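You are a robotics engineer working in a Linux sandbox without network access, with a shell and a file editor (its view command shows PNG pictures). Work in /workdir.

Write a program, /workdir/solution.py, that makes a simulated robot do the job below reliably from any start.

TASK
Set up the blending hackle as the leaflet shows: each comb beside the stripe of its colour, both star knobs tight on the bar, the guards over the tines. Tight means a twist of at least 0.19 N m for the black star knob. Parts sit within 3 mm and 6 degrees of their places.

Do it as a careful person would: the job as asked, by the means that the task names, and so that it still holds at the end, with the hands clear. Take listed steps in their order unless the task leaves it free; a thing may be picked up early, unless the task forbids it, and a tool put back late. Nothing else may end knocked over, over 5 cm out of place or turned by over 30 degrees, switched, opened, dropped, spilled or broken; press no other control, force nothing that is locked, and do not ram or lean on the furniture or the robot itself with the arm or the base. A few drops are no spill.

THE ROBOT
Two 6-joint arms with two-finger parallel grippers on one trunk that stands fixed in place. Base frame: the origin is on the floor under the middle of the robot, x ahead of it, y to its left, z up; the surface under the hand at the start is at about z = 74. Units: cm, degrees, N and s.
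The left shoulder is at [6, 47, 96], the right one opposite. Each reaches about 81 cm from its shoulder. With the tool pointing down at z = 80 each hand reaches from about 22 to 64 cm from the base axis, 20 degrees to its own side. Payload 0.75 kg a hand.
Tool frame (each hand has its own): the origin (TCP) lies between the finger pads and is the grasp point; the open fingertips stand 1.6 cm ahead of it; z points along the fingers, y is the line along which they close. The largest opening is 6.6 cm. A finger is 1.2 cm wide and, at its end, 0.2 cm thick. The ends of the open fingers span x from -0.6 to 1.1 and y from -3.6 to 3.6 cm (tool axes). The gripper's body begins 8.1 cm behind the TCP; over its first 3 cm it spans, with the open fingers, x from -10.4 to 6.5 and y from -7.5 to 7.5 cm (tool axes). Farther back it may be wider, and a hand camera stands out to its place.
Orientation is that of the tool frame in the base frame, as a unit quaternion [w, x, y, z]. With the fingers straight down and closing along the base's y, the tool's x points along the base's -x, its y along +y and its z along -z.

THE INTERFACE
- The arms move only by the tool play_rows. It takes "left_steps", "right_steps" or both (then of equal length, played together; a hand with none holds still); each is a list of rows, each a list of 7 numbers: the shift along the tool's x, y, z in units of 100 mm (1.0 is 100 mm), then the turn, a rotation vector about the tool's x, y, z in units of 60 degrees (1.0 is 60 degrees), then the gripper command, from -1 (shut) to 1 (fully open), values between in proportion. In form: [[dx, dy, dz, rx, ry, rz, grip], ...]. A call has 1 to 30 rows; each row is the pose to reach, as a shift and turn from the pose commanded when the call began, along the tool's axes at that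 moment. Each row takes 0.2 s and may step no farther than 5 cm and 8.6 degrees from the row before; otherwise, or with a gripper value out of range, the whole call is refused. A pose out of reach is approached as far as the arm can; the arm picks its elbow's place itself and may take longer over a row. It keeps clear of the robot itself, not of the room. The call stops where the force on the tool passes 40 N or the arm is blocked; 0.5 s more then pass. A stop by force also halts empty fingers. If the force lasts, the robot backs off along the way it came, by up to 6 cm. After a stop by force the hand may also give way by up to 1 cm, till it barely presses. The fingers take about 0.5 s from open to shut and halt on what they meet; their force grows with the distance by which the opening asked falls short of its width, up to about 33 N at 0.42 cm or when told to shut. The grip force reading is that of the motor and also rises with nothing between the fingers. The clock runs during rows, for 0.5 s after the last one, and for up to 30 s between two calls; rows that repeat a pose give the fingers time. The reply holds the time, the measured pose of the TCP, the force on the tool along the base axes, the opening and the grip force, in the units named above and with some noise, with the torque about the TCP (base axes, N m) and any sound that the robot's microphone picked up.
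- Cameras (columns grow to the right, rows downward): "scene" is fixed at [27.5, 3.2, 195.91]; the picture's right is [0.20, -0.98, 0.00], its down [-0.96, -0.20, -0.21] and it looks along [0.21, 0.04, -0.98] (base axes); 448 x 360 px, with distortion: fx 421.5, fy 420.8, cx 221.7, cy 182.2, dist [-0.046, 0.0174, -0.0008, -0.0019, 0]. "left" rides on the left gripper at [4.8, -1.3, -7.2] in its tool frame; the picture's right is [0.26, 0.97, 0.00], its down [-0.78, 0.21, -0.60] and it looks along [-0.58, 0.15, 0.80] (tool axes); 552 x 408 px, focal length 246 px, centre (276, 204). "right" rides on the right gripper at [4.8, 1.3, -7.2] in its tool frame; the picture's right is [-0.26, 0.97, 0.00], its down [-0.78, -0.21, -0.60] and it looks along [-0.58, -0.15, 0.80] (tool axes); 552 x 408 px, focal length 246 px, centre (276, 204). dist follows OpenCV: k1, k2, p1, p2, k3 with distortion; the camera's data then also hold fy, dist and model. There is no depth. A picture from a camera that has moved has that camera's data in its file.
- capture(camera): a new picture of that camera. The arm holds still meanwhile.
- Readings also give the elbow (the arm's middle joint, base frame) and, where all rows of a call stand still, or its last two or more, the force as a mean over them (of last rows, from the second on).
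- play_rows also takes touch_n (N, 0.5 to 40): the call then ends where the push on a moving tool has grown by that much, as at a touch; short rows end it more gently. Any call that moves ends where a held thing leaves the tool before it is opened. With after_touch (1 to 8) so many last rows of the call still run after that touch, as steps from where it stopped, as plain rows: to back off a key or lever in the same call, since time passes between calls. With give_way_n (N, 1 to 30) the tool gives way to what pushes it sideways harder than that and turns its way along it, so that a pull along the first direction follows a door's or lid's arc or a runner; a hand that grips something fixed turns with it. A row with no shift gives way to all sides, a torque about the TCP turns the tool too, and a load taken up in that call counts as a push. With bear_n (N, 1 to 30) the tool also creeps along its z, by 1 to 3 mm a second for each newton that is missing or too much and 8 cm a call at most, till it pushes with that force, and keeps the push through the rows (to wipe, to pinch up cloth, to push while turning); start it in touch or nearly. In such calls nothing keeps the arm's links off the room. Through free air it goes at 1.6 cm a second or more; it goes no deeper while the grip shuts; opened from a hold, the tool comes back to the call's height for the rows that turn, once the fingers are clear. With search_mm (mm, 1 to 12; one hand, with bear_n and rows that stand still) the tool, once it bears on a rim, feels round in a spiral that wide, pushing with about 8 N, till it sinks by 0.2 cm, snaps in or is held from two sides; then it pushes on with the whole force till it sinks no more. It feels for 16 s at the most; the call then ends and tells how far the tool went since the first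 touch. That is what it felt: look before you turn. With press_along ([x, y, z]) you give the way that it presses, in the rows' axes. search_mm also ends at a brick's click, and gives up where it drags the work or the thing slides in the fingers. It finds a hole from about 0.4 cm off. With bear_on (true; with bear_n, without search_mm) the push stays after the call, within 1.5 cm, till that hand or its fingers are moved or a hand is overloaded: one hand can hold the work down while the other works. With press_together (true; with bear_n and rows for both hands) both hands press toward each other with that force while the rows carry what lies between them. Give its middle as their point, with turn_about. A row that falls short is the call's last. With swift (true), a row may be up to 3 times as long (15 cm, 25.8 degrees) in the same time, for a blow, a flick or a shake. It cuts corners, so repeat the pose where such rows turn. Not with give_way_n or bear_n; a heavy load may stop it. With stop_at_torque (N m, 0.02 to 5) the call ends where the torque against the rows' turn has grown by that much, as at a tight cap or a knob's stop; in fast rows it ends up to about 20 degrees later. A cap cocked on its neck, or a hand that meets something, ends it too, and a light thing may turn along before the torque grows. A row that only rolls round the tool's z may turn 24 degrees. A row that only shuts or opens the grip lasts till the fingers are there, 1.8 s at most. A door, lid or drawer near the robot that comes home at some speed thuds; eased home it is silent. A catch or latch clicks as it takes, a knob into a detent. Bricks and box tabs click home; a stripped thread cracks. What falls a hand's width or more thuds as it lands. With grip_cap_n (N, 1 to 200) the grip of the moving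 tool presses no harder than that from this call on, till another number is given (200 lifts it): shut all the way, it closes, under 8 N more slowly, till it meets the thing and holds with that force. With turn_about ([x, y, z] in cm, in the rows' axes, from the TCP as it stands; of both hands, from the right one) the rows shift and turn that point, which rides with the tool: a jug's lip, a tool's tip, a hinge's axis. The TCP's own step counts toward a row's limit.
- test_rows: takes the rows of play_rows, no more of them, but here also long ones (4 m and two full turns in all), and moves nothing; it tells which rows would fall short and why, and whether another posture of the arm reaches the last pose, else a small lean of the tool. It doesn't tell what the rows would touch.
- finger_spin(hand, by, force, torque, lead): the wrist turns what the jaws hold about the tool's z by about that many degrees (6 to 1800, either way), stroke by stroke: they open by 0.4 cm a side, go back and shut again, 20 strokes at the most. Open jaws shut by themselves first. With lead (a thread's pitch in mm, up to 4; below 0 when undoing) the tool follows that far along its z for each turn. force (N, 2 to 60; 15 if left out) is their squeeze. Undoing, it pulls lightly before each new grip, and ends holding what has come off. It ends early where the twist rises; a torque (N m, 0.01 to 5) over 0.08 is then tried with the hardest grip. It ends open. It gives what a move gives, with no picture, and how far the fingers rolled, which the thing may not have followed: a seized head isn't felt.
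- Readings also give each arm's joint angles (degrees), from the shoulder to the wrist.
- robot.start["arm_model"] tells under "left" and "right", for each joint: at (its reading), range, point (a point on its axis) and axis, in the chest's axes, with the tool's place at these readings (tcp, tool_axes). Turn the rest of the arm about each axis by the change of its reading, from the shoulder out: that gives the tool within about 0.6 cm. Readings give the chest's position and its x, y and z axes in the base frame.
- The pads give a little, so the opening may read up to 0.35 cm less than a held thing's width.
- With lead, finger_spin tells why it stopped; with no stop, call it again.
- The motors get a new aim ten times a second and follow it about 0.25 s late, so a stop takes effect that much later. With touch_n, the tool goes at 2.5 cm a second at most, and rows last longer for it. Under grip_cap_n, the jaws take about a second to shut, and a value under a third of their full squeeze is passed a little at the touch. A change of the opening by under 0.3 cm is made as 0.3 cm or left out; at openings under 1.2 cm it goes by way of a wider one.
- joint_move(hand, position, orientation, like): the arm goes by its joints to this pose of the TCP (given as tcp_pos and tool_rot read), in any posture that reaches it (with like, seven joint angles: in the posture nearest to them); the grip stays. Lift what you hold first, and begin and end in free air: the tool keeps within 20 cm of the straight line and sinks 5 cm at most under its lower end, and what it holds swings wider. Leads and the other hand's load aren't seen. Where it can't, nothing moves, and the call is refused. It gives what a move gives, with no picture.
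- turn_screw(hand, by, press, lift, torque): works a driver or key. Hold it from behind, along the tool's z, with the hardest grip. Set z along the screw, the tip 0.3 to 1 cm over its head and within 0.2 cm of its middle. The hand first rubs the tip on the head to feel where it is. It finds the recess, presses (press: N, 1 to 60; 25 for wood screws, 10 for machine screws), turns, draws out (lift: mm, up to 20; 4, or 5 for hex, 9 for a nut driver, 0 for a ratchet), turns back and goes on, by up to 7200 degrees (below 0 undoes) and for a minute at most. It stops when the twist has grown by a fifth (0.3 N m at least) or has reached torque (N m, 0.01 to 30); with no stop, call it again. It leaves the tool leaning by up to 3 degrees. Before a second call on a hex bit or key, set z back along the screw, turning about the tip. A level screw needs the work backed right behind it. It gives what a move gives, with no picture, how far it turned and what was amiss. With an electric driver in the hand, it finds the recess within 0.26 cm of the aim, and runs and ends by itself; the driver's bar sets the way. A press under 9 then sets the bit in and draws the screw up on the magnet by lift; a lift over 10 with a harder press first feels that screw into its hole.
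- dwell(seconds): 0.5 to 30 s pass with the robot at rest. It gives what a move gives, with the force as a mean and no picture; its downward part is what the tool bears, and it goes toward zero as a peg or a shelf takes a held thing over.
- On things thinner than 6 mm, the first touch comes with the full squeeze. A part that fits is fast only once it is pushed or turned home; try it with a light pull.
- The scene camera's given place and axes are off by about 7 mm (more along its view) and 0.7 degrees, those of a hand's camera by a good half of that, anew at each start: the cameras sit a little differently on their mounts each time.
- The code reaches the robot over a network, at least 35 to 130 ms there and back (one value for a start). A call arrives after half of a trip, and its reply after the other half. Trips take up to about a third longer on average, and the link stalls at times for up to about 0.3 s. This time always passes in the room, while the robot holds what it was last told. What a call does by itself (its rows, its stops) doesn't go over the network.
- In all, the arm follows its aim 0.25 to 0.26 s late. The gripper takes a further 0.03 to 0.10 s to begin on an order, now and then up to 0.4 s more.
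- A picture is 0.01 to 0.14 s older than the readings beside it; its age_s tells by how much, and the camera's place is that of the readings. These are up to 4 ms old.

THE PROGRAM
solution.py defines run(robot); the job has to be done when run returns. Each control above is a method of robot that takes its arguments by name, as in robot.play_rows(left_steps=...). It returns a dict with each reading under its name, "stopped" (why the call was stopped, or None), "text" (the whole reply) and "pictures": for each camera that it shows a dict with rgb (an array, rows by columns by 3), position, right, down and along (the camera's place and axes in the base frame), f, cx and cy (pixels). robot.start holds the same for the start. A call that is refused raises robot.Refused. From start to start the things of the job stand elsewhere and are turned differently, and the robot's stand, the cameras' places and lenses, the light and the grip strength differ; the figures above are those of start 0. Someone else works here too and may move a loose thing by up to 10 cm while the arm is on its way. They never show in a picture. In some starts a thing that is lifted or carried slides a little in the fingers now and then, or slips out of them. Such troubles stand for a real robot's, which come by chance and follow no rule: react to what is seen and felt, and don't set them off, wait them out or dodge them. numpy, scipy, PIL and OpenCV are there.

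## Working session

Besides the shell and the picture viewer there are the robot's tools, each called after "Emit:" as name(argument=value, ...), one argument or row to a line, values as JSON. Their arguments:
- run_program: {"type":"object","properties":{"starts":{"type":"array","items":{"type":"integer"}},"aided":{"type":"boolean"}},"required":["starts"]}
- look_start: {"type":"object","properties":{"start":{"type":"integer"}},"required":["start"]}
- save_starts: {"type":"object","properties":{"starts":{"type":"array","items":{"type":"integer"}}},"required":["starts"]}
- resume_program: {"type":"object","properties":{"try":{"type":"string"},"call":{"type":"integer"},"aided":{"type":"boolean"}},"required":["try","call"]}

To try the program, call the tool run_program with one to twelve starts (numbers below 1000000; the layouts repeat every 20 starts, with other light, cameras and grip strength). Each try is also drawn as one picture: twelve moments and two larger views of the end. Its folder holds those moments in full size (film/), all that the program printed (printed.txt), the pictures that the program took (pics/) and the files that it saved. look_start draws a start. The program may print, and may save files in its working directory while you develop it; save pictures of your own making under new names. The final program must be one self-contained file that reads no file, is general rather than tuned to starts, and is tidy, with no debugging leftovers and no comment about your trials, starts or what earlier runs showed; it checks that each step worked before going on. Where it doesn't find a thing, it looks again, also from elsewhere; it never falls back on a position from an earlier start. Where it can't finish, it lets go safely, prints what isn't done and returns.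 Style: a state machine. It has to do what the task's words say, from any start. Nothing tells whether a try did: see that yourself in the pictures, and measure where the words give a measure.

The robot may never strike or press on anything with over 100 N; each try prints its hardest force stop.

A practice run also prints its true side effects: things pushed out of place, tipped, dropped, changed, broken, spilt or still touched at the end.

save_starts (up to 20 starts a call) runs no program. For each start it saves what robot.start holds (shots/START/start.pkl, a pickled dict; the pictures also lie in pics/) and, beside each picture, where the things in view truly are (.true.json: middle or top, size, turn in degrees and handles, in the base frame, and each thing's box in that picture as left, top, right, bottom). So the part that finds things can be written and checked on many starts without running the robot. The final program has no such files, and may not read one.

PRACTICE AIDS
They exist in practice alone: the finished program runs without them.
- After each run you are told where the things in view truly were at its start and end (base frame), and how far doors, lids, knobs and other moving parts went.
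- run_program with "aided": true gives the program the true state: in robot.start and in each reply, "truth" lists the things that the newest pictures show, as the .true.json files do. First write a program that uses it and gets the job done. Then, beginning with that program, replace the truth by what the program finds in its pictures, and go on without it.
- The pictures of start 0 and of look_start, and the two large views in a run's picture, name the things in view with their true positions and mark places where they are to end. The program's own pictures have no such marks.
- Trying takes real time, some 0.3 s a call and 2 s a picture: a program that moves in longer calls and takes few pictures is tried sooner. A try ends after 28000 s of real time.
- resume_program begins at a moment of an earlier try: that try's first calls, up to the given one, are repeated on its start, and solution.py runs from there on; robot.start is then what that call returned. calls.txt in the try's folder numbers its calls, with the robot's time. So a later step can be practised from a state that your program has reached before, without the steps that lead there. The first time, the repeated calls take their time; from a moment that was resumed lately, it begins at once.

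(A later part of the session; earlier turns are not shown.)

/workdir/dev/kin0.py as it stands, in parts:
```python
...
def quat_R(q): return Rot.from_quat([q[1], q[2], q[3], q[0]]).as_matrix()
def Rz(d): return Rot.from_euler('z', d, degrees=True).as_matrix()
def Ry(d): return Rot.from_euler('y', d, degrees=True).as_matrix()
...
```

View /workdir/tmp/a.png

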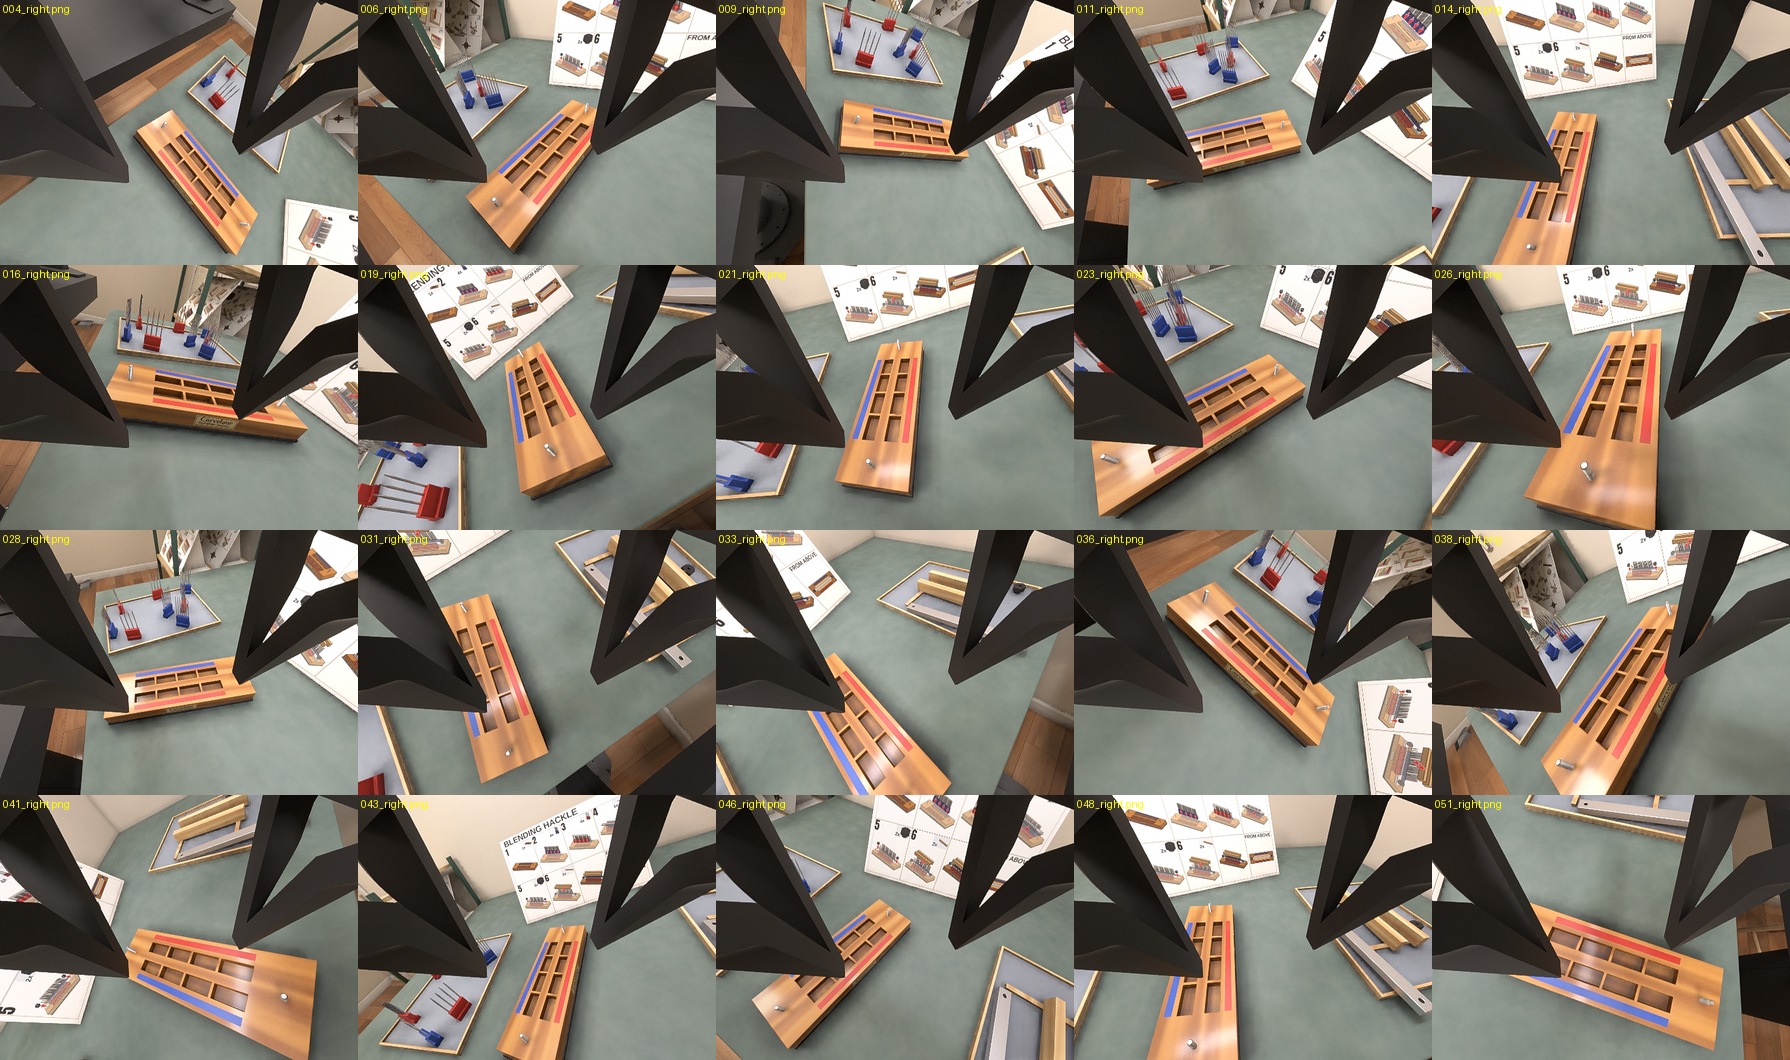

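```bash
cd /workdir; cat > dev/data.py <<'EOF'
import pickle, numpy as np, cv2, sys
sys.path.insert(0,'/workdir/dev')
def views(run):
    log=pickle.load(open(f'/workdir/runs/{run}/log.pkl','rb'))
    last=None; out=[]
    for tag,d in log:
        if not tag.startswith('cap'): last=d; continue
        for c,p in d['pictures'].items():
            out.append(dict(cam=c,pic=p,read=last,truth=d.get('truth'),tag=tag))
    return out
EOF
cat > tmp/t.py <<'EOF'
import sys; sys.path.insert(0,'dev')
from data import *
from kin0 import *
V=views('004_start9')
outs=[]
for k in (0,19,13):
    p=V[k]['pic']; R=np.array([p['right'],p['down'],p['along']]); 
    s=40
    xs=np.arange(-20,20,1/s); ys=np.arange(9,-9,-1/s)
    X,Y=np.meshgrid(xs,ys); P=np.stack([X,Y,0*X+77.2],-1)@Rz(-8).T+[42.4,4.4,0]
    C=(P-p['position'])@R.T
    u=(246*C[...,0]/C[...,2]+276).astype('f'); v=(246*C[...,1]/C[...,2]+204).astype('f')
    im=cv2.remap(p['rgb'],u,v,cv2.INTER_CUBIC)
    for x in range(0,im.shape[1],s): im[:,x]=im[:,x]*0.7
    for y in range(0,im.shape[0],s): im[y]=im[y]*0.7
    outs.append(im)
cv2.imwrite('tmp/a.png',np.vstack(outs[:2])[...,::-1])
EOF
python3 tmp/t.py
```

```text
(no output)
```

View /workdir/tmp/a.png

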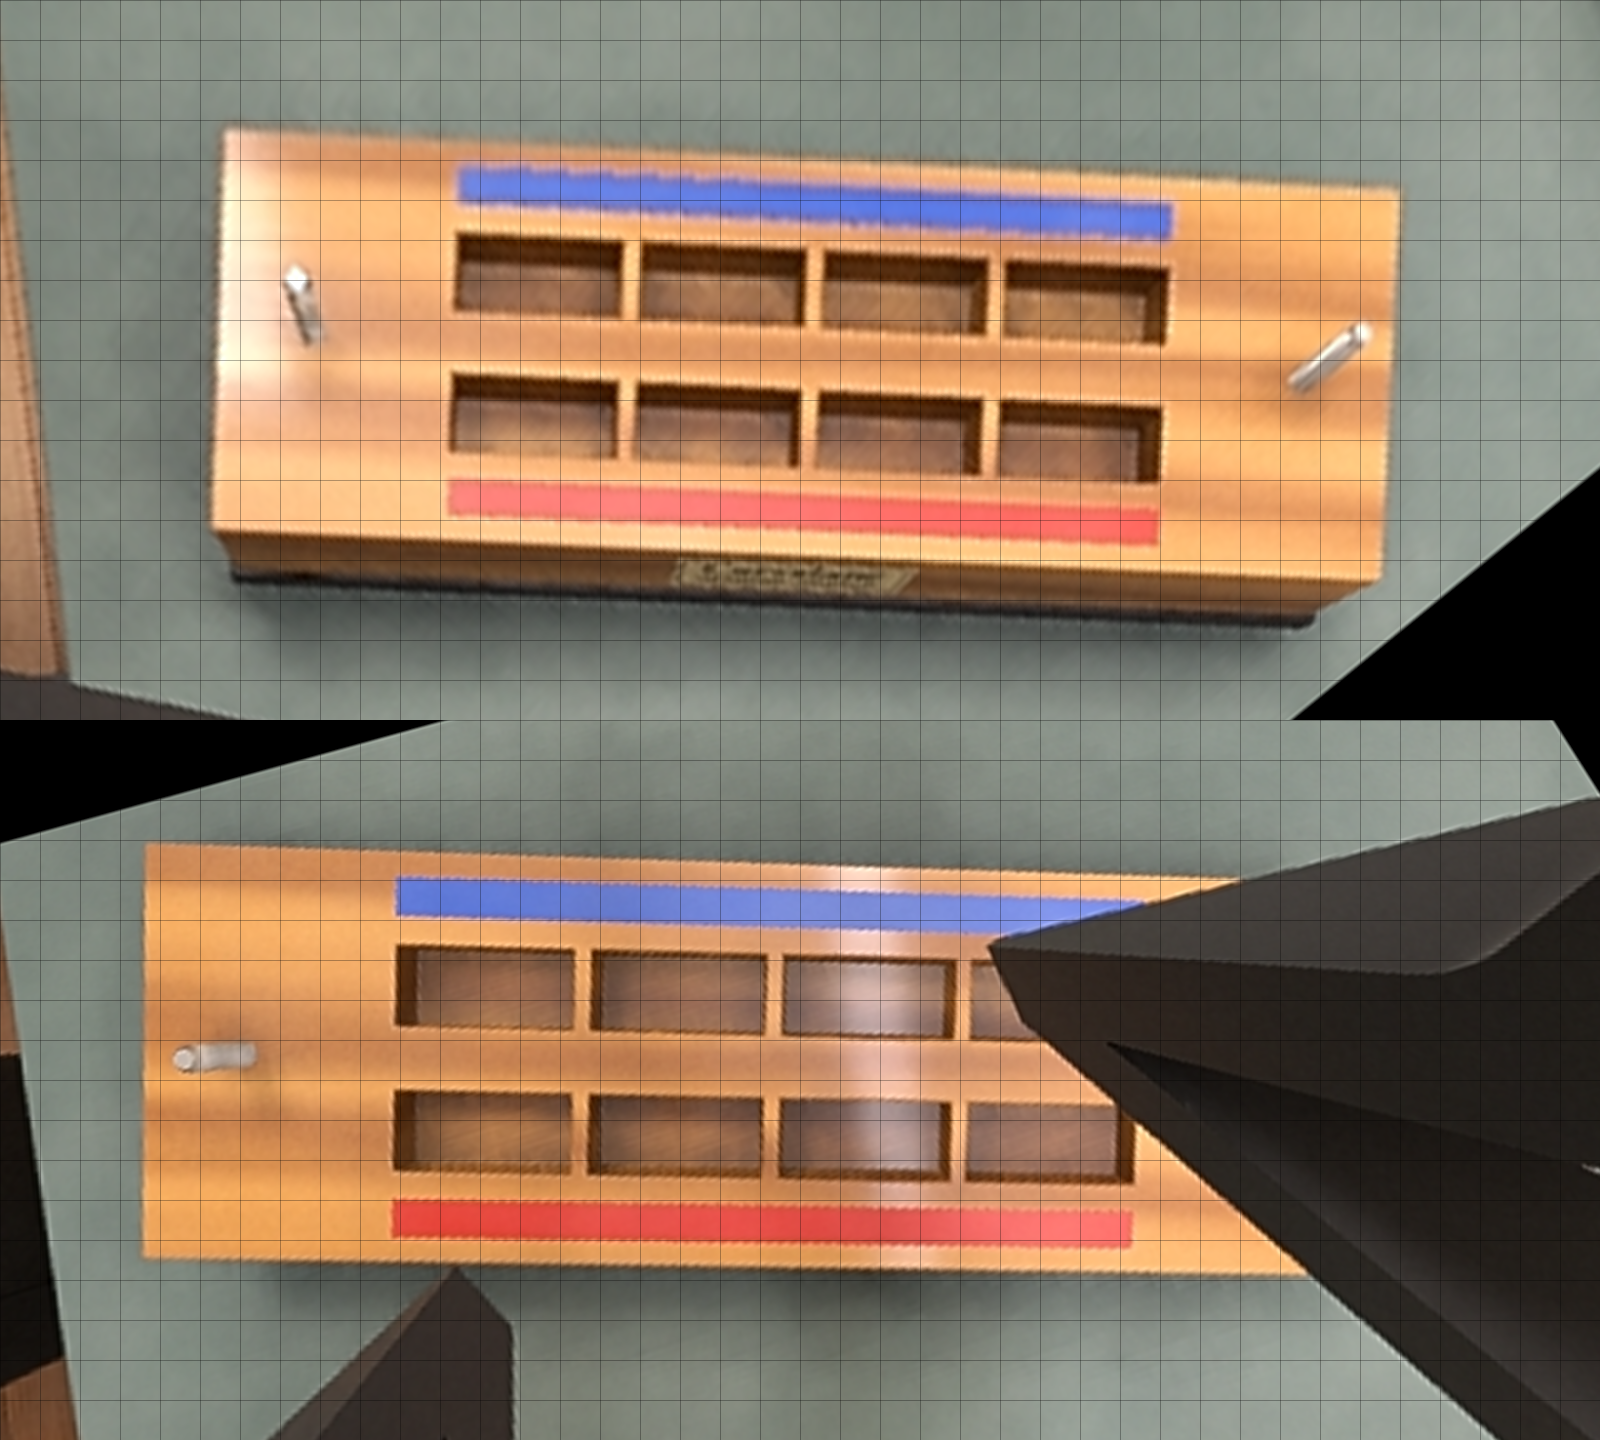

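```bash
cd /workdir; cat > dev/blockfit.py <<'EOF'
import sys; sys.path.insert(0,'/workdir/dev')
from data import *
from kin0 import *
from scipy.ndimage import map_coordinates
from scipy.optimize import least_squares
F,CX,CY=246.,276.,204.
def rect(cx,cy,hx,hy,z,ch,sign,n):
    # sign +1: channel grows outward
    out=[]
    for (ax,sg) in ((0,1),(0,-1),(1,1),(1,-1)):
        m=n[1-ax]
        for t in (np.arange(m)+.5)/m*1.7-.85:
            p=[cx+sg*hx,cy+t*hy,z] if ax==0 else [cx+t*hx,cy+sg*hy,z]
            nn=[sg*sign,0,0] if ax==0 else [0,sg*sign,0]
            tt=[0,1,0] if ax==0 else [1,0,0]
            out.append(p+nn+tt+[ch])
    return out
D0=dict(pl=2.1,pw=1.0,pitch=4.55,row=1.76,sl=8.9,sy=3.95,sw=.45)
def model(D):
    o=rect(0,0,14.7,5,0,0,-1,(30,12))
    for s in(1,-1):
        for k in range(4): o+=rect((k-1.5)*D['pitch'],s*D['row'],D['pl'],D['pw'],0,0,1,(6,4))
        o+=rect(0,s*D['sy'],D['sl'],D['sw'],0,0 if s>0 else 1,1,(20,2))
    o=np.array(o,float); return o[:,:3],o[:,3:6],o[:,6:9],o[:,9].astype(int)
def proj(P,R,t):
    C=P@R.T+t; return np.stack([F*C[:,0]/C[:,2]+CX,F*C[:,1]/C[:,2]+CY],1),C[:,2]
def match(img,dark,M,R,t,rng):
    P,N,T,ch=M
    uv,z=proj(P,R,t); tv=proj(P+.01*T,R,t)[0]-uv; tv/=np.linalg.norm(tv,axis=1)[:,None]
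    nv=np.stack([-tv[:,1],tv[:,0]],1); nv*=np.sign(((proj(P+.01*N,R,t)[0]-uv)*nv).sum(1))[:,None]
    s=np.arange(-rng-1,rng+1.01,.5)
    X=uv[:,None]+s[None,:,None]*nv[:,None]
    prof=0
    for k in(-1,0,1):
        Y=X+k*tv[:,None]
        prof=prof+map_coordinates(img,[Y[...,1],Y[...,0],np.broadcast_to(ch[:,None],Y.shape[:2])],order=1,mode='nearest')/3
    g=prof[:,2:]-prof[:,:-2]; s=s[1:-1]
    sc=g*np.exp(-.5*(s/(rng+.5))**2)
    k=sc[:,1:-1].argmax(1)+1; i=np.arange(len(k))
    a,b,c=g[i,k-1],g[i,k],g[i,k+1]
    d=s[k]+.5*np.clip(.5*(a-c)/np.minimum(a-2*b+c,-1e-6),-1,1)
    Q=uv+d[:,None]*nv
    good=(z>1)&(b>8)&(b>=a)&(b>=c)&(Q[:,0]>4)&(Q[:,0]<547)&(Q[:,1]>4)&(Q[:,1]<403)
    good&=map_coordinates(dark,[Q[:,1],Q[:,0]],order=0,mode='nearest')==0
    return Q,nv,good
def solve(M,Q,nv,good,R,t,sc):
    P=M[0][good]
    def f(x): return ((proj(P,R@Rot.from_rotvec(x[:3]).as_matrix(),t+x[3:])[0]-Q[good])*nv[good]).sum(1)
    r=least_squares(lambda x:np.r_[f(x),x[:3]*10,x[3:]*.3],np.zeros(6),loss='cauchy',f_scale=sc)
    return R@Rot.from_rotvec(r.x[:3]).as_matrix(),t+r.x[3:],f(r.x)
def fingers(rgb):
    g=cv2.GaussianBlur(rgb,(0,0),1).astype(int)
    m=((g.max(2)<100)&(g.max(2)-g.min(2)<16)).astype('u1'); m=cv2.morphologyEx(m,cv2.MORPH_OPEN,np.ones((5,5)))
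    n,l,st,_=cv2.connectedComponentsWithStats(m); m=np.isin(l,[i for i in range(1,n) if st[i,4]>5000]).astype('u1')
    return cv2.dilate(m,np.ones((9,9)))
def coarse(rgb,dark,R,t,D):
    f=cv2.GaussianBlur(rgb,(0,0),1).astype(float)+10
    blue=np.clip((np.log(f[...,2]/f[...,0])-.1)*4,0,1); red=np.clip((np.log(f[...,0]*f[...,2]/f[...,1]**2)-.3)*4,0,1); wood=np.clip((np.log(f[...,0]/f[...,2])-.3)*4,0,1)
    xs=np.linspace(-8.8,8.8,30)
    B=np.c_[xs,xs*0+D['sy'],xs*0]; Rr=B*[1,-1,1]
    xx=np.linspace(-14,14,20); Wd=np.r_[np.c_[xx,xx*0,xx*0],[[s*14.3,y,0] for s in(1,-1) for y in np.linspace(-4.5,4.5,10)]]
    Out=np.array([[s*15.3,y,0] for s in(1,-1) for y in np.linspace(-4.5,4.5,10)])
    Be=np.array([[s*x,D['sy'],0] for s in(1,-1) for x in np.linspace(9.3,13,8)])
    best=(-1e9,)
    def val(im,P,R,t):
        uv,z=proj(P,R,t); u=np.clip(uv[:,0],0,551).astype(int); v=np.clip(uv[:,1],0,407).astype(int)
        return (im[v,u]*(dark[v,u]==0)*(u==uv[:,0].astype(int))*(v==uv[:,1].astype(int)))
    sh=np.array([[dx,dy,0] for dx in np.arange(-4,4.1,.4) for dy in np.arange(-4,4.1,.3)])
    for a in np.arange(-8,8.1,2):
        Ra=R@Rz(a)
        S=lambda im,P: val(im,(P[None]+sh[:,None]).reshape(-1,3),Ra,t).reshape(len(sh),-1).sum(1)
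        s=S(blue,B)+S(red,Rr)+.5*S(wood,Wd)-.3*S(wood,Out)-S(blue,Be)-S(red,Be*[1,-1,1])
        if s.max()>best[0]: best=(s.max(),Ra,t+Ra@sh[s.argmax()])
    return best[1:]
def nominal(v,c,yaw,ztop):
    p=v['pic']; Rc=np.array([p['right'],p['down'],p['along']]); u,_,w=np.linalg.svd(Rc); Rc=u@w
    return Rc@Rz(yaw),Rc@(np.array([c[0],c[1],ztop])-p['position'])
def fit(v,c,yaw,D,init=None):
    rgb=v['pic']['rgb']; img=rgb.astype(float); dark=fingers(rgb); M=model(D)
    if init is None:
        R,t=coarse(rgb,dark,*nominal(v,c,yaw,77.2),D); sched=(8,8,5,5,3,3,2,1.5)
    else: R,t=init; sched=(2,1.5)
    for rng in sched:
        Q,nv,good=match(img,dark,M,R,t,rng); R,t,r=solve(M,Q,nv,good,R,t,rng/4)
    return R,t,Q,nv,good,r
if __name__=='__main__':
    res={}
    D=dict(D0)
    for run,c,yaw in(('004_start9',(42.4,4.4),-8),('004_start11',(41.7,-5.2),-29)):
        V=[v for v in views(run) if v['cam']!='scene']
        fits=[fit(v,c,yaw,D) for v in V]
        print([ (int((abs(f[5])<.5).sum()),round(float(np.median(abs(f[5]))),2)) for f in fits])
        for it in range(3):
            keys=list(D); M0=model(D); dM=[(model({**D,k:D[k]+1e-3})[0]-M0[0])/1e-3 for k in keys]
            H=0;g=0
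            for R,t,Q,nv,good,r in fits:
                if (abs(r)<.5).mean()<.7: continue
                P=M0[0][good]
                def f(x): return ((proj(P+sum(x[6+i]*dM[i][good] for i in range(len(keys))),R@Rot.from_rotvec(x[:3]).as_matrix(),t+x[3:6])[0]-Q[good])*nv[good]).sum(1)
                r0=f(np.zeros(6+len(keys))); J=np.stack([(f(e*1e-5)-r0)/1e-5 for e in np.eye(6+len(keys))],1); w=1/(1+(r0/.3)**2)
                A=J.T@(J*w[:,None]); b=J.T@(w*r0); Ai=np.linalg.inv(A[:6,:6])
                H=H+A[6:,6:]-A[6:,:6]@Ai@A[:6,6:]; g=g+b[6:]-A[6:,:6]@Ai@b[:6]
            dx=-np.linalg.solve(H,g); D={k:D[k]+d for k,d in zip(keys,dx)}
            fits=[fit(v,c,yaw,D,f[:2]) for v,f in zip(V,fits)]
        print({k:round(float(x),3) for k,x in D.items()}, np.median([np.median(abs(f[5])) for f in fits]))
        res[run]=[(v['cam'],v['read'],{k:x for k,x in v['pic'].items() if k!='rgb'},f[0],f[1],float((abs(f[5])<.5).mean()),len(f[5])) for v,f in zip(V,fits)]
    pickle.dump(res,open('/workdir/tmp/pnp.pkl','wb'))
EOF
time python3 dev/blockfit.py
```

```text
[(303, 0.17), (241, 0.2), (274, 0.15), (251, 0.14), (204, 0.29), (206, 0.18), (260, 0.18), (244, 0.23), (173, 0.24), (222, 0.22), (273, 0.18), (133, 0.3), (177, 0.31), (245, 0.22), (214, 0.23), (231, 0.26), (284, 0.17), (209, 0.2), (192, 0.24), (166, 0.29), (239, 0.29), (156, 0.41), (172, 0.32), (242, 0.29), (189, 0.3), (254, 0.21), (292, 0.14), (195, 0.23), (264, 0.18), (240, 0.26), (249, 0.15), (215, 0.17), (208, 0.35), (204, 0.27), (251, 0.23), (285, 0.17), (290, 0.11), (259, 0.15), (168, 0.13), (195, 0.3), (192, 0.28), (187, 0.23), (205, 0.15), (261, 0.27), (196, 0.3), (252, 0.26), (137, 0.22), (177, 0.28), (265, 0.22), (163, 0.29), (184, 0.17), (194, 0.31), (148, 0.29), (165, 0.12), (146, 0.3), (277, 0.19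), (210, 0.24), (249, 0.19), (134, 0.33), (270, 0.13)]
{'pl': 2.105, 'pw': 1.004, 'pitch': 4.597, 'row': 1.769, 'sl': 8.995, 'sy': 3.906, 'sw': 0.467} 0.13048451899644894
[(230, 0.21), (217, 0.2), (191, 0.21), (212, 0.16), (207, 0.14), (162, 0.29), (200, 0.23), (196, 0.22), (259, 0.16), (210, 0.19), (191, 0.21), (237, 0.14), (248, 0.14), (193, 0.22), (181, 0.22), (177, 0.31), (196, 0.22), (192, 0.23), (201, 0.28), (153, 0.15), (199, 0.18), (236, 0.19), (184, 0.25), (233, 0.19), (207, 0.19), (185, 0.17), (132, 0.24), (191, 0.17), (215, 0.2), (173, 0.19), (287, 0.11), (220, 0.16), (285, 0.14), (283, 0.13), (237, 0.16), (292, 0.11), (245, 0.13), (185, 0.21), (259, 0.19), (267, 0.15), (281, 0.16), (270, 0.11), (301, 0.11), (248, 0.16), (223, 0.13), (266, 0.15), (278, 0.12), (297, 0.14), (290, 0.13), (206, 0.21), (184, 0.12), (252, 0.15), (271, 0.12), (184, 0.2), (270, 0.1), (239, 0.15), (276, 0.14), (294, 0.11), (211, 0.13), (174, 0.13)]
{'pl': 2.102, 'pw': 0.996, 'pitch': 4.609, 'row': 1.77, 'sl': 9.017, 'sy': 3.895, 'sw': 0.455} 0.1490747729343822
real	0m22.930s
user	0m22.523s
sys	0m1.068s
```

```bash
cd /workdir; sed -i 's/^D0=.*/D0=dict(pl=2.1,pw=1.0,pitch=4.6,row=1.77,sl=9.0,sy=3.9,sw=.455)/' dev/blockfit.py; cat > tmp/t.py <<'EOF'
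import sys; sys.path.insert(0,'dev')
from kin0 import *
import pickle
from scipy.optimize import least_squares
np.set_printoptions(linewidth=200,suppress=True,precision=2)
res=pickle.load(open('tmp/pnp.pkl','rb'))
def frames(h,q):
    s=1 if h=='right' else -1
    q0,q1,_,q3,q4,q5,q6=q
    o=[];p=np.array([6,-47.*s,96]); R=Rz(s*q0); o.append((p,R[:,2])); o.append((p,R[:,1])); R=R@Ry(q1)
    p=p+R@[6,0,30]; o.append((p,R[:,1])); R=R@Ry(q3)
    p=p+R@[0,0,30]; o.append((p,R[:,2])); R=R@Rz(s*q4); o.append((p,R[:,1])); R=R@Ry(q5); o.append((p,R[:,2]))
    return o
for run,c,yaw in(('004_start9',(42.4,4.4),-8),('004_start11',(41.7,-5.2),-29)):
  for h in('right','left'):
    print(run,h)
    for k,(cam,read,p,R,t,fr,n) in enumerate([r for r in res[run] if r[0]==h][:14]):
        Rn=np.array([p['right'],p['down'],p['along']]).T; pn=p['position']
        Rt=Rz(yaw)@R.T; pt=np.array([*c,77.2])-Rt@t
        E=Rt@Rn.T; tcp=np.array(read[h+'_tcp_pos']); dt=pt+E@(tcp-pn)-tcp
        w=np.degrees(Rot.from_matrix(E).as_rotvec())
        fr_=frames(h,read[h+'_joint angles'])
        J=np.array([np.r_[np.cross(a,tcp-o)*np.pi/180,a] for o,a in fr_]).T
        print(np.array(read[h+'_joint angles'])[[0,1,3,4,5,6]].round(0),dt,w,np.linalg.solve(J,np.r_[dt,w]),round(fr,2))
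EOF
python3 tmp/t.py
```

```text
004_start9 right
[ 63.  16.  85. -21.  64. -69.] [-0.28 -0.54 -0.12] [ 0.31 -1.06  2.17] [ 0.1  -1.97  3.46 -0.76 -2.77 -1.04] 0.94
[59. 30. 71.  3. 70. 14.] [-0.07 -0.01  0.15] [ 0.37 -1.31  2.53] [ 0.28 -0.78  1.08 -0.61 -1.19 -2.21] 0.98
[ 72.  25.  78. -23.  84. -12.] [-0.26 -0.11  0.19] [ 0.64 -1.11  2.35] [ 0.69 -1.65  2.46 -1.15 -2.17 -0.62] 0.99
[ 43.  41.  43.   3.  98. -38.] [ 0.08 -0.35 -0.48] [ 0.5  -0.81  1.7 ] [-0.23 -1.81  4.16 -0.31 -3.16 -2.14] 1.0
[58. 30. 62. -0. 88. 48.] [ 0.44 -0.37  0.2 ] [ 0.29 -1.38  2.1 ] [-0.25 -1.06  1.4  -1.01 -1.34 -2.3 ] 0.95
[ 58.  22. 105. -13.  33. -23.] [-0.5   0.51 -0.52] [-0.02 -1.45  2.9 ] [ 1.06  0.46  0.81 -1.74 -2.12 -0.43] 0.89
[ 69.  28.  90. -10.  36.  87.] [-0.42  0.43  0.43] [-0.6  -1.89  2.55] [ 0.96 -0.09 -0.59 -1.72  0.48 -0.95] 0.99
[61. 30. 76.  7. 64. 45.] [-0.04  0.1   0.27] [-0.18 -1.44  2.56] [ 0.44 -0.19 -0.24 -1.05  0.1  -1.87] 0.95
[ 48.  46.  49.   2.  86. -12.] [-0.03  0.01 -0.55] [ 0.61 -1.68  1.94] [ 0.35 -1.49  3.78 -0.87 -3.8  -1.67] 0.9
[63. 42. 70. -2. 57. 47.] [-0.26  0.46  0.04] [-0.33 -1.73  2.64] [ 0.9   0.22 -0.4  -1.56 -0.34 -1.19] 0.91
[ 46.  34.  53.   6.  92. -41.] [-0.18 -0.47 -0.39] [ 0.53 -1.19  1.68] [-0.04 -2.35  4.77 -0.48 -3.43 -2.14] 0.99
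[51. 44. 47. 21. 92. 68.] [ 0.4  -0.03 -0.06] [-0.93 -1.08  1.77] [ 0.18  1.46 -2.91 -1.49  1.96 -0.95] 0.92
[59. 36. 59.  2. 78. 96.] [ 0.42 -0.1   0.38] [-0.84 -1.46  1.77] [ 0.1   0.25 -1.2  -1.49  0.96 -1.54] 0.94
[ 57.  28.  86. -26.  52. -58.] [-0.36  0.07 -0.43] [-0.03 -1.35  2.32] [ 0.58 -0.63  2.4  -1.8  -2.72  0.08] 0.94
004_start9 left
[  27.   18.  101.   32.   43. -108.] [ 0.26 -0.18 -0.91] [ 1.15 -0.78  0.16] [-0.66  1.1  -0.08  1.39 -1.75 -0.82] 0.97
[ 33.  30.  72.   8.  87. -83.] [ 0.29  0.23 -1.3 ] [ 1.2  -2.24  1.2 ] [-0.38 -0.26  2.62  1.91 -3.84 -1.46] 0.97
[ 38.  41.  54.  21.  90. -60.] [ 0.39  0.21 -1.23] [ 0.42 -1.62  1.39] [ 0.01 -0.63  3.12  1.2  -3.81 -0.13] 0.88
[ 58.  44.  41. -20.  97. -43.] [ 1.19 -0.23  0.37] [-0.32 -1.47  1.15] [ 0.57  2.41 -4.95  1.12  1.57  0.05] 0.88
[ 45.  30.  65.  -1.  87. -58.] [ 0.86  0.39 -0.72] [-0.33 -1.88  1.02] [ 0.59 -0.35  1.94  1.09 -3.14 -0.56] 0.96
[ 47. -13. 130.  10.  35.  41.] [-0.08  0.65 -0.21] [ 0.19 -0.78 -0.39] [ 0.52 -0.95  1.47  0.14 -0.82  1.1 ] 0.98
[  22.   30.   63.   25.   86. -109.] [ 0.32  0.18 -1.16] [ 1.54 -0.96  1.62] [-0.33 -0.13  1.95  1.75 -2.78 -0.96] 0.96
[ 67.  -1. 112. -20.  42.  29.] [ 0.08 -0.34  0.6 ] [-0.64 -0.94 -0.32] [-0.33 -0.19 -0.58  0.89 -0.11 -0.42] 1.0
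[50. 39. 70. 16. 62. 82.] [-0.38 -0.3  -0.86] [ 1.98 -1.37  1.  ] [-1.45  0.73 -0.06  2.95 -0.85 -3.37] 0.89
[48. 33. 56.  2. 87. 24.] [ 0.98  0.32 -0.13] [ 0.85 -0.66  1.28] [ 0.6   1.26 -1.96  1.11  0.85 -0.7 ] 0.88
[ 68.  42.  68. -26.  77.   7.] [ 0.34 -0.72  0.08] [-0.15 -2.43  0.05] [-0.7   1.14 -1.73  2.16  0.21 -1.57] 0.93
[ 58.  10. 109.   4.  38. 100.] [-0.62 -0.3  -0.16] [ 0.44 -0.84  0.05] [-1.52 -0.02  0.38  2.34 -0.58 -2.9 ] 0.96
[ 46.  37.  49.   5. 104. -24.] [ 0.94  0.65 -0.69] [ 0.05 -1.48  1.39] [ 0.91 -0.74  2.45  1.09 -2.72 -0.19] 0.95
[ 65.  37.  59. -10.  80.  82.] [ 0.02 -0.73 -0.22] [ 1.15 -2.21  1.36] [-1.29  2.1  -3.01  2.72  1.5  -2.69] 0.97
004_start11 right
[ 57.  -0. 107. -20.  57. -73.] [ 0.3 -1.3  0.4] [-0.03 -1.81  0.22] [-0.81 -2.34  2.53 -1.69 -1.27 -0.14] 0.88
[49. 36. 55.  9. 87. 20.] [-0.38 -0.42  0.49] [-2.25 -2.41 -1.02] [ 1.26 -1.61  1.56 -3.36 -0.19  2.37] 0.93
[ 50.  53.  45.   2.  80. 113.] [0.43 0.66 0.15] [-4.29 -1.39 -0.92] [  1.43   5.27 -10.59  -4.     7.61   3.19] 0.9
[ 54.  24.  84. -12.  58. 126.] [0.47 0.33 0.85] [-2.04 -1.25 -0.43] [ 0.72  1.15 -3.44 -2.4   3.52  1.25] 0.91
[ 54.  34.  65.  -7.  77. 145.] [0.93 0.52 0.83] [-3.68 -0.91 -1.04] [ 0.65  3.97 -8.35 -2.89  7.04  1.3 ] 0.87
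[ 56.  49.  54. -17.  81. 156.] [0.73 0.77 0.64] [-4.06 -2.11 -0.72] [ 1.19  4.8  -9.54 -3.61  7.4   0.7 ] 0.77
[54. 15. 97.  4. 60.  8.] [-0.46 -0.66  0.29] [-1.76 -1.97  0.51] [ 1.2  -1.48  1.45 -3.12  0.15  1.87] 0.83
[ 69.   8. 103. -24.  75. -11.] [-0.19 -0.52  0.22] [ 0.16 -4.2  -0.09] [ 1.85 -1.7   2.84 -4.02 -1.25  4.21] 0.77
[58. 35. 63.  4. 72. 96.] [0.18 0.62 0.7 ] [-3.08 -1.33 -0.78] [ 1.27  2.69 -6.41 -3.32  5.46  2.97] 0.96
[ 61.  37.  56. -25.  91. -55.] [-0.27 -0.61  1.14] [-0.21 -3.57 -1.25] [ 1.01 -2.65  3.34 -3.05 -0.98  3.15] 0.93
[52. 41. 65. -3. 73. 47.] [-0.18  0.17  0.39] [-2.22 -2.27 -0.14] [ 1.45  0.14 -0.93 -3.3   1.29  2.41] 0.91
[ 56.  35.  54.   0.  90. 102.] [0.78 0.65 0.85] [-3.76 -0.98 -1.46] [  0.8    5.19 -10.69  -2.93   8.08   2.23] 0.96
[ 60.  30.  68. -16.  71. 148.] [0.78 0.67 1.14] [-2.6  -1.23 -1.26] [ 0.58  3.31 -7.56 -2.21  6.27  0.42] 0.92
[ 36.  24.  73.   3.  86. -46.] [-0.35 -0.99  0.54] [-3.05 -2.   -0.98] [ 0.78 -1.9   1.85 -3.56  0.07  2.21] 0.88
004_start11 left
[61. 35. 60.  2. 90.  7.] [-0.1   0.56  1.1 ] [1.03 0.19 1.86] [ 0.13 -0.75 -0.76  0.2   2.46 -1.82] 0.99
[63. 40. 53. -8. 83. 82.] [-0.73 -0.15  0.86] [ 0.98 -0.13  2.07] [-1.02  0.38 -2.3   0.7   3.14 -2.72] 0.93
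[ 80.  40.  62. -35.  74. 150.] [-1.09 -0.73  0.6 ] [-0.44 -0.18  1.8 ] [-1.39  1.45 -3.72 -0.13  3.28 -1.62] 0.99
[51. 26. 90. 11. 52.  1.] [-0.25  0.96  0.5 ] [0.54 0.77 1.37] [ 0.48 -1.63  1.57  0.06  0.81 -1.1 ] 0.98
[ 41.  52.  47.  23.  70. -40.] [ 0.36  0.79 -0.05] [0.52 0.93 1.43] [ 0.8  -0.3   0.59 -0.    0.47 -0.89] 0.92
[ 53.  33.  58.   1.  90. -14.] [0.42 0.89 0.91] [0.5  0.55 1.68] [ 1.04 -0.55 -0.8  -0.14  2.07 -0.68] 1.0
[62. 54. 41.  2. 86. 43.] [-0.54  0.17  0.54] [ 1.27 -0.14  2.17] [-0.64 -0.43 -0.22  0.71  1.59 -2.93] 0.96
[49. 49. 40.  6. 95. 23.] [0.17 0.81 0.52] [0.32 0.86 1.81] [ 0.86 -1.09  1.12 -0.51  0.66 -1.04] 0.85
[ 52.  58.  28.  12. 100.   2.] [0.15 0.64 0.63] [1.1  0.55 1.79] [ 0.49 -0.64  0.1   0.04  1.44 -1.65] 0.88
[ 52.  49.  51.   3.  84. -22.] [0.23 0.68 0.45] [0.69 0.2  1.48] [ 0.56 -0.77  0.62  0.21  0.77 -1.01] 0.94
[ 61.  21.  98. -11.  33. -63.] [0.07 0.61 0.8 ] [-0.5   0.86  1.12] [ 0.64 -1.52  0.67 -1.46  0.8   0.43] 0.93
[ 63.  27.  79. -16.  67. -30.] [0.16 0.66 0.96] [-0.33  0.14  1.46] [ 0.57 -1.43  0.42 -0.29  0.96 -0.58] 1.0
[65. 33. 59. -9. 90.  6.] [-0.08  0.5   1.28] [0.5  0.08 1.95] [ 0.13 -0.68 -1.26  0.06  2.67 -1.43] 0.99
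[ 38.  26.  88.  25.  43. -92.] [0.5  0.85 0.18] [-0.02  1.03  1.07] [ 1.27 -0.2  -0.15 -0.44  1.23 -0.1 ] 0.97
```

```bash
cd /workdir; cat > dev/errfit.py <<'EOF'
import sys; sys.path.insert(0,'/workdir/dev')
from kin0 import *
import pickle
from scipy.optimize import least_squares
np.set_printoptions(linewidth=200,suppress=True,precision=2)
res=pickle.load(open('/workdir/tmp/pnp.pkl','rb'))
def frames(h,q):
    s=1 if h=='right' else -1
    q0,q1,_,q3,q4,q5,q6=q
    o=[];m=[];p=np.array([6,-47.*s,96]); R=Rz(s*q0); o.append((p,R[:,2])); o.append((p,R[:,1])); R=R@Ry(q1)
    m.append((1,.79,p+R@[2.1,0,22.6]))
    p=p+R@[6,0,30]; o.append((p,R[:,1])); R=R@Ry(q3)
    m.append((2,.32,p+R@[0,0,10.5])); m.append((3,.41,p+R@[0,0,25.1]))
    p=p+R@[0,0,30]; o.append((p,R[:,2])); R=R@Rz(s*q4); o.append((p,R[:,1])); R=R@Ry(q5); o.append((p,R[:,2]))
    m.append((4,.115,p+R@[0,0,4.7])); R=R@Rz(s*q6); m.append((5,.42,p+R@[-3.4,0,9.4])); m.append((5,.17,p+R@[0,0,15]))
    tau=np.array([sum(a@np.cross((c-oo)/100,[0,0,-9.81*mm]) for k,mm,c in m if k>=j) for j,(oo,a) in enumerate(o)])
    return o,tau
sets=[]
for run,c,yaw in(('004_start9',(42.4,4.4),-8),('004_start11',(41.7,-5.2),-29)):
  for h in('right','left'):
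    rows=[]
    for k,(cam,read,p,R,t,fr,n) in enumerate([r for r in res[run] if r[0]==h]):
        if fr<.75: continue
        Rn=np.array([p['right'],p['down'],p['along']]).T; pn=p['position']
        Rt=Rz(yaw)@R.T; pt=np.array([*c,77.2])-Rt@t
        E=Rt@Rn.T; tcp=np.array(read[h+'_tcp_pos']); dt=pt+E@(tcp-pn)-tcp
        w=np.degrees(Rot.from_matrix(E).as_rotvec())
        o,tau=frames(h,read[h+'_joint angles'])
        J=np.array([np.r_[np.cross(a,tcp-oo)*np.pi/180,a] for oo,a in o]).T
        Rtool=quat_R(read[h+'_tool_rot'])
        Jc=np.array([np.r_[a,0,0,0] for a in Rtool.T]+[np.r_[np.cross(a,tcp-pn)*np.pi/180,a] for a in Rtool.T]).T
        Jb=np.array([np.r_[a,0,0,0] for a in np.eye(3)]+[np.r_[np.cross(a,tcp-[*c,77.2])*np.pi/180,a] for a in np.eye(3)]).T
        rows.append(dict(y=np.r_[dt,w],J=J,Jc=Jc,Jb=Jb,tau=tau,q=np.array(read[h+'_joint angles'])[[0,1,3,4,5,6]],F=read[h+'_contact_force'],Tq=read[h+'_torque'],tcp=tcp,R=Rtool,o=o))
    sets.append((run,h,rows))
W=np.array([1/.05]*3+[1/.15]*3)
def lin(rows,feat,sig,show=False):
    A=np.vstack([feat(r)*W[:,None] for r in rows]); y=np.concatenate([r['y']*W for r in rows])
    x=np.linalg.solve(A.T@A+np.diag(1/np.array(sig)**2),A.T@y); e=((y-A@x).reshape(-1,6)/W)
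    return x,e
if __name__=='__main__':
  for run,h,rows in sets:
    print(run,h,len(rows),'raw',np.sqrt((np.array([r['y'] for r in rows])**2).mean(0)))
    x,e=lin(rows,lambda r:np.c_[r['J'],r['Jc'],r['Jb']],[3]*6+[.4]*6+[.05,.05,.3,.01,.01,.3]); print(' off',x[:6],x[6:12],x[12:],'\n   rms',e.std(0))
    x,e=lin(rows,lambda r:np.c_[r['J'],r['Jc'],r['Jb'],r['J']*r['tau']],[3]*6+[.4]*6+[.05,.05,.3,.01,.01,.3]+[1,1,1,5,5,5]); print(' +sag',x[:6],x[6:12],x[12:18],x[18:],'\n   rms',e.std(0))
    x,e=lin(rows,lambda r:np.c_[r['J'],r['Jc'],r['Jb'],r['J']*r['tau'],r['J']*np.tanh(r['tau']/.03)],[3]*6+[.4]*6+[.05,.05,.3,.01,.01,.3]+[1,1,1,5,5,5]+[1]*6); print(' +play',x[:6],x[6:12],x[12:18],x[18:24],x[24:],'\n   rms',e.std(0))
EOF
python3 dev/errfit.py
```

```text
004_start9 right 29 raw [0.28 0.32 0.41 0.86 1.54 2.12]
 off [ 0.37 -0.13 -1.05 -1.33  0.8  -0.88] [ 0.09  0.33 -0.25 -0.1  -0.69 -0.06] [-0.11 -0.19 -1.01  0.04  0.06  0.62] 
   rms [0.21 0.23 0.35 0.55 0.53 0.32]
 +sag [ 0.37 -1.37  1.42 -1.34  0.94 -0.96] [ 0.06  0.31 -0.16 -0.13 -0.72 -0.07] [-0.03 -0.06 -1.16  0.04  0.06  0.54] [ 0.    0.1  -0.61  0.95 -0.1  -0.86] 
   rms [0.21 0.23 0.34 0.55 0.54 0.32]
 +play [ 0.37 -1.24  1.2  -1.34  1.08 -0.95] [ 0.06  0.31 -0.16 -0.14 -0.72 -0.07] [-0.03 -0.07 -1.16  0.04  0.06  0.55] [ 0.    0.1  -0.59  1.34  0.08 -3.31] [ 0.   -0.14  0.13 -0.07 -0.17  0.14] 
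   rms [0.21 0.23 0.34 0.55 0.54 0.32]
004_start9 left 30 raw [0.59 0.45 0.7  1.15 1.7  1.  ]
 off [-0.65  1.   -0.31  2.18 -1.1  -0.79] [ 0.29  0.39  0.13 -0.17 -0.41 -0.2 ] [-0.03 -0.    0.42 -0.06  0.07  1.01] 
   rms [0.27 0.33 0.34 0.64 0.51 0.29]
 +sag [-0.63 -0.43  5.66  2.19 -0.9  -0.8 ] [ 0.31  0.37  0.18 -0.1  -0.41 -0.17] [ 0.05 -0.1   0.12 -0.05  0.07  1.  ] [ 0.    0.14 -1.76  0.24  2.28 -0.3 ] 
   rms [0.28 0.32 0.31 0.64 0.51 0.28]
 +play [-0.62 -0.43  5.32  2.18 -0.83 -0.78] [ 0.31  0.37  0.18 -0.12 -0.43 -0.16] [ 0.04 -0.1   0.15 -0.05  0.07  1.01] [ 0.    0.15 -1.83 -0.18  3.55 -6.04] [ 0.   -0.05  0.59  0.12 -0.33  0.29] 
   rms [0.27 0.31 0.31 0.64 0.52 0.29]
004_start11 right 29 raw [0.54 0.62 0.55 2.73 2.07 0.92]
 off [ 0.74 -0.78  0.18 -3.22  1.24  2.05] [ 0.66  0.59 -0.65  0.53 -0.66  0.06] [ 0.25  0.29 -0.86  0.01  0.03  0.22] 
   rms [0.19 0.23 0.22 0.66 0.6  0.34]
 +sag [ 0.74 -1.2   2.93 -3.25  1.4   2.03] [ 0.64  0.59 -0.5   0.42 -0.69  0.07] [ 0.29  0.33 -0.81  0.01  0.02  0.23] [ 0.    0.04 -0.8   1.14 -0.7   0.61] 
   rms [0.18 0.25 0.2  0.59 0.62 0.34]
 +play [ 0.74 -1.08  2.69 -3.26  1.4   2.04] [ 0.64  0.59 -0.5   0.42 -0.69  0.07] [ 0.29  0.33 -0.81  0.01  0.02  0.23] [ 0.    0.04 -0.82  0.89 -0.82  4.49] [ 0.   -0.12  0.3   0.05  0.02 -0.22] 
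   rms [0.18 0.25 0.2  0.59 0.62 0.34]
004_start11 left 30 raw [0.58 0.61 0.77 0.69 0.7  1.81]
 off [-0.09  1.34 -0.41  0.5  -0.31 -1.52] [ 0.68  0.25 -1.13  0.02 -0.18 -0.19] [-0.02  0.02  0.66 -0.03  0.05  0.34] 
   rms [0.2  0.27 0.28 0.48 0.48 0.31]
 +sag [-0.08 -0.13  6.06  0.47 -0.05 -1.42] [ 0.71  0.26 -1.21 -0.   -0.12 -0.19] [ 0.06 -0.1   0.22 -0.03  0.05  0.41] [ 0.    0.13 -1.84 -0.13  0.57  0.08] 
   rms [0.2  0.25 0.24 0.51 0.51 0.27]
 +play [-0.08 -0.1   5.52  0.47 -0.1  -1.43] [ 0.71  0.26 -1.21  0.   -0.13 -0.18] [ 0.06 -0.1   0.24 -0.03  0.05  0.41] [ 0.    0.12 -1.85 -0.26  0.41  3.72] [ 0.   -0.01  0.61  0.04  0.06 -0.22] 
   rms [0.2  0.25 0.24 0.51 0.51 0.27]
```

```bash
cd /workdir; cat > tmp/t.py <<'EOF'
import sys; sys.path.insert(0,'dev')
from errfit import *
for run,h,rows in sets:
    print(run,h,len(rows))
    for i,r in enumerate(rows): r['dq']=r['q']-(rows[i-1]['q'] if i else r['q'])
    base=lambda r:np.c_[r['J'],r['Jc'],r['Jb']]
    sb=[3]*6+[2]*6+[.05,.05,1,.01,.01,.5]
    x,e=lin(rows,base,sb); print(' loose',x[:6],x[6:12],x[12:],'   rms',e.std(0))
    for name,f,sg in (('dir',lambda r:r['J']*np.sign(r['dq']),[1]*6),
        ('lin',lambda r:r['J']*(r['q']-[55,35,70,0,75,0])/57.3,[2]*6),
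        ('sin',lambda r:np.c_[r['J']*np.sin(np.radians(r['q'])),r['J']*np.cos(np.radians(r['q']))],[2]*12),
        ('fric',lambda r:r['J']*np.array([a@(np.array(r['Tq'])+np.cross((r['tcp']-o)/100,r['F'])) for o,a in r['o']]),[2]*6),
        ('Jb free',lambda r:r['Jb'],[2]*6),
        ('tauplay',lambda r:r['J']*np.sign(r['tau']),[2]*6)):
        x,e=lin(rows,lambda r:np.c_[base(r),f(r)],sb+sg); print('   ',name,x[18:],'   rms',e.std(0))
EOF
python3 tmp/t.py
```

```text
004_start9 right 29
 loose [ 0.37 -0.16 -1.08 -1.33  0.86 -0.37] [ 0.1   0.29 -0.28 -0.11 -0.7  -0.54] [-0.12 -0.17 -1.08  0.04  0.06  0.65]    rms [0.21 0.23 0.35 0.55 0.53 0.32]
    dir [-0.02  0.02 -0.03 -0.04 -0.08 -0.03]    rms [0.21 0.23 0.35 0.53 0.53 0.31]
    lin [ 1.41  1.47  0.87 -0.7   0.24  0.06]    rms [0.22 0.19 0.34 0.53 0.55 0.26]
    sin [-1.54  2.72 -1.06 -0.74  2.07  0.1  -3.01  1.41 -1.47  0.56  0.45 -0.03]    rms [0.21 0.2  0.33 0.52 0.56 0.25]
    fric [ 0.05  0.05  0.05  0.12 -0.12 -1.92]    rms [0.22 0.22 0.32 0.56 0.52 0.33]
    Jb free [-0.51  0.24 -1.6   0.88  1.9  -0.3 ]    rms [0.17 0.16 0.21 0.5  0.59 0.27]
    tauplay [ 0.   -0.06 -0.3   0.09  0.25 -0.04]    rms [0.21 0.23 0.35 0.54 0.53 0.32]
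004_start9 left 30
 loose [-0.67  1.01 -0.3   2.18 -1.11  1.74] [ 0.24  0.18  0.14 -0.17 -0.42 -2.71] [-0.02  0.01  0.44 -0.06  0.07  1.05]    rms [0.27 0.33 0.34 0.64 0.51 0.29]
    dir [-0.09  0.12  0.06 -0.09 -0.01 -0.03]    rms [0.26 0.32 0.33 0.64 0.54 0.33]
    lin [-1.36  1.91  1.34  0.19  0.01 -0.22]    rms [0.24 0.27 0.33 0.64 0.53 0.33]
    sin [ 2.31  3.42 -0.57  0.47 -1.25 -0.22  3.94  1.88 -1.59 -3.1  -0.23  0.07]    rms [0.24 0.25 0.31 0.62 0.5  0.41]
    fric [ 0.09 -0.1   0.1   0.57 -0.11 -1.17]    rms [0.27 0.34 0.32 0.62 0.48 0.3 ]
    Jb free [-0.89 -0.45 -0.06 -0.62  1.51  0.78]    rms [0.26 0.3  0.19 0.62 0.54 0.31]
    tauplay [ 0.    0.3  -0.06  0.08 -0.06 -0.05]    rms [0.27 0.33 0.34 0.62 0.52 0.3 ]
004_start11 right 29
 loose [ 0.74 -0.8   0.16 -3.22  1.27  0.51] [ 0.63  0.72 -0.67  0.53 -0.67  1.61] [ 0.25  0.29 -0.91  0.01  0.03  0.23]    rms [0.19 0.23 0.22 0.66 0.59 0.34]
    dir [-0.02  0.06  0.05 -0.01 -0.   -0.12]    rms [0.2  0.22 0.22 0.66 0.59 0.34]
    lin [ 0.61  1.34  1.31 -0.58  0.82 -0.03]    rms [0.18 0.21 0.18 0.65 0.64 0.34]
    sin [-2.13  0.11  0.53 -0.53  0.94 -0.02 -2.79 -2.69 -1.34  1.19 -0.53  0.1 ]    rms [0.18 0.2  0.17 0.65 0.61 0.37]
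    fric [ 0.03 -0.03  0.01  0.13  0.01  0.44]    rms [0.19 0.23 0.22 0.66 0.59 0.35]
    Jb free [-0.24  0.17 -2.53 -1.24  1.76  0.03]    rms [0.18 0.21 0.23 0.59 0.59 0.29]
    tauplay [ 0.   -0.27  0.09  0.13 -0.13 -0.01]    rms [0.18 0.23 0.22 0.61 0.62 0.34]
004_start11 left 30
 loose [-0.1   1.35 -0.4   0.5  -0.32  0.98] [ 0.63  0.04 -1.13  0.02 -0.18 -2.68] [-0.02  0.02  0.68 -0.03  0.05  0.35]    rms [0.2  0.27 0.28 0.48 0.48 0.31]
    dir [-0.05  0.11  0.12 -0.05  0.03 -0.1 ]    rms [0.19 0.27 0.27 0.48 0.48 0.3 ]
    lin [-1.8   2.18  1.71 -0.04  0.59 -0.22]    rms [0.16 0.16 0.25 0.47 0.49 0.33]
    sin [ 1.08  3.79  0.26  0.12  0.43 -0.24  3.    0.9  -2.09 -1.02 -0.46  0.12]    rms [0.16 0.15 0.24 0.48 0.5  0.35]
    fric [ 0.04 -0.02 -0.01 -0.34 -0.01  1.66]    rms [0.2  0.27 0.27 0.49 0.48 0.31]
    Jb free [-0.36 -0.31  0.65 -0.88  0.76  0.49]    rms [0.21 0.25 0.19 0.42 0.55 0.27]
    tauplay [ 0.    0.42 -0.11  0.   -0.02 -0.1 ]    rms [0.2  0.27 0.28 0.49 0.49 0.29]
```

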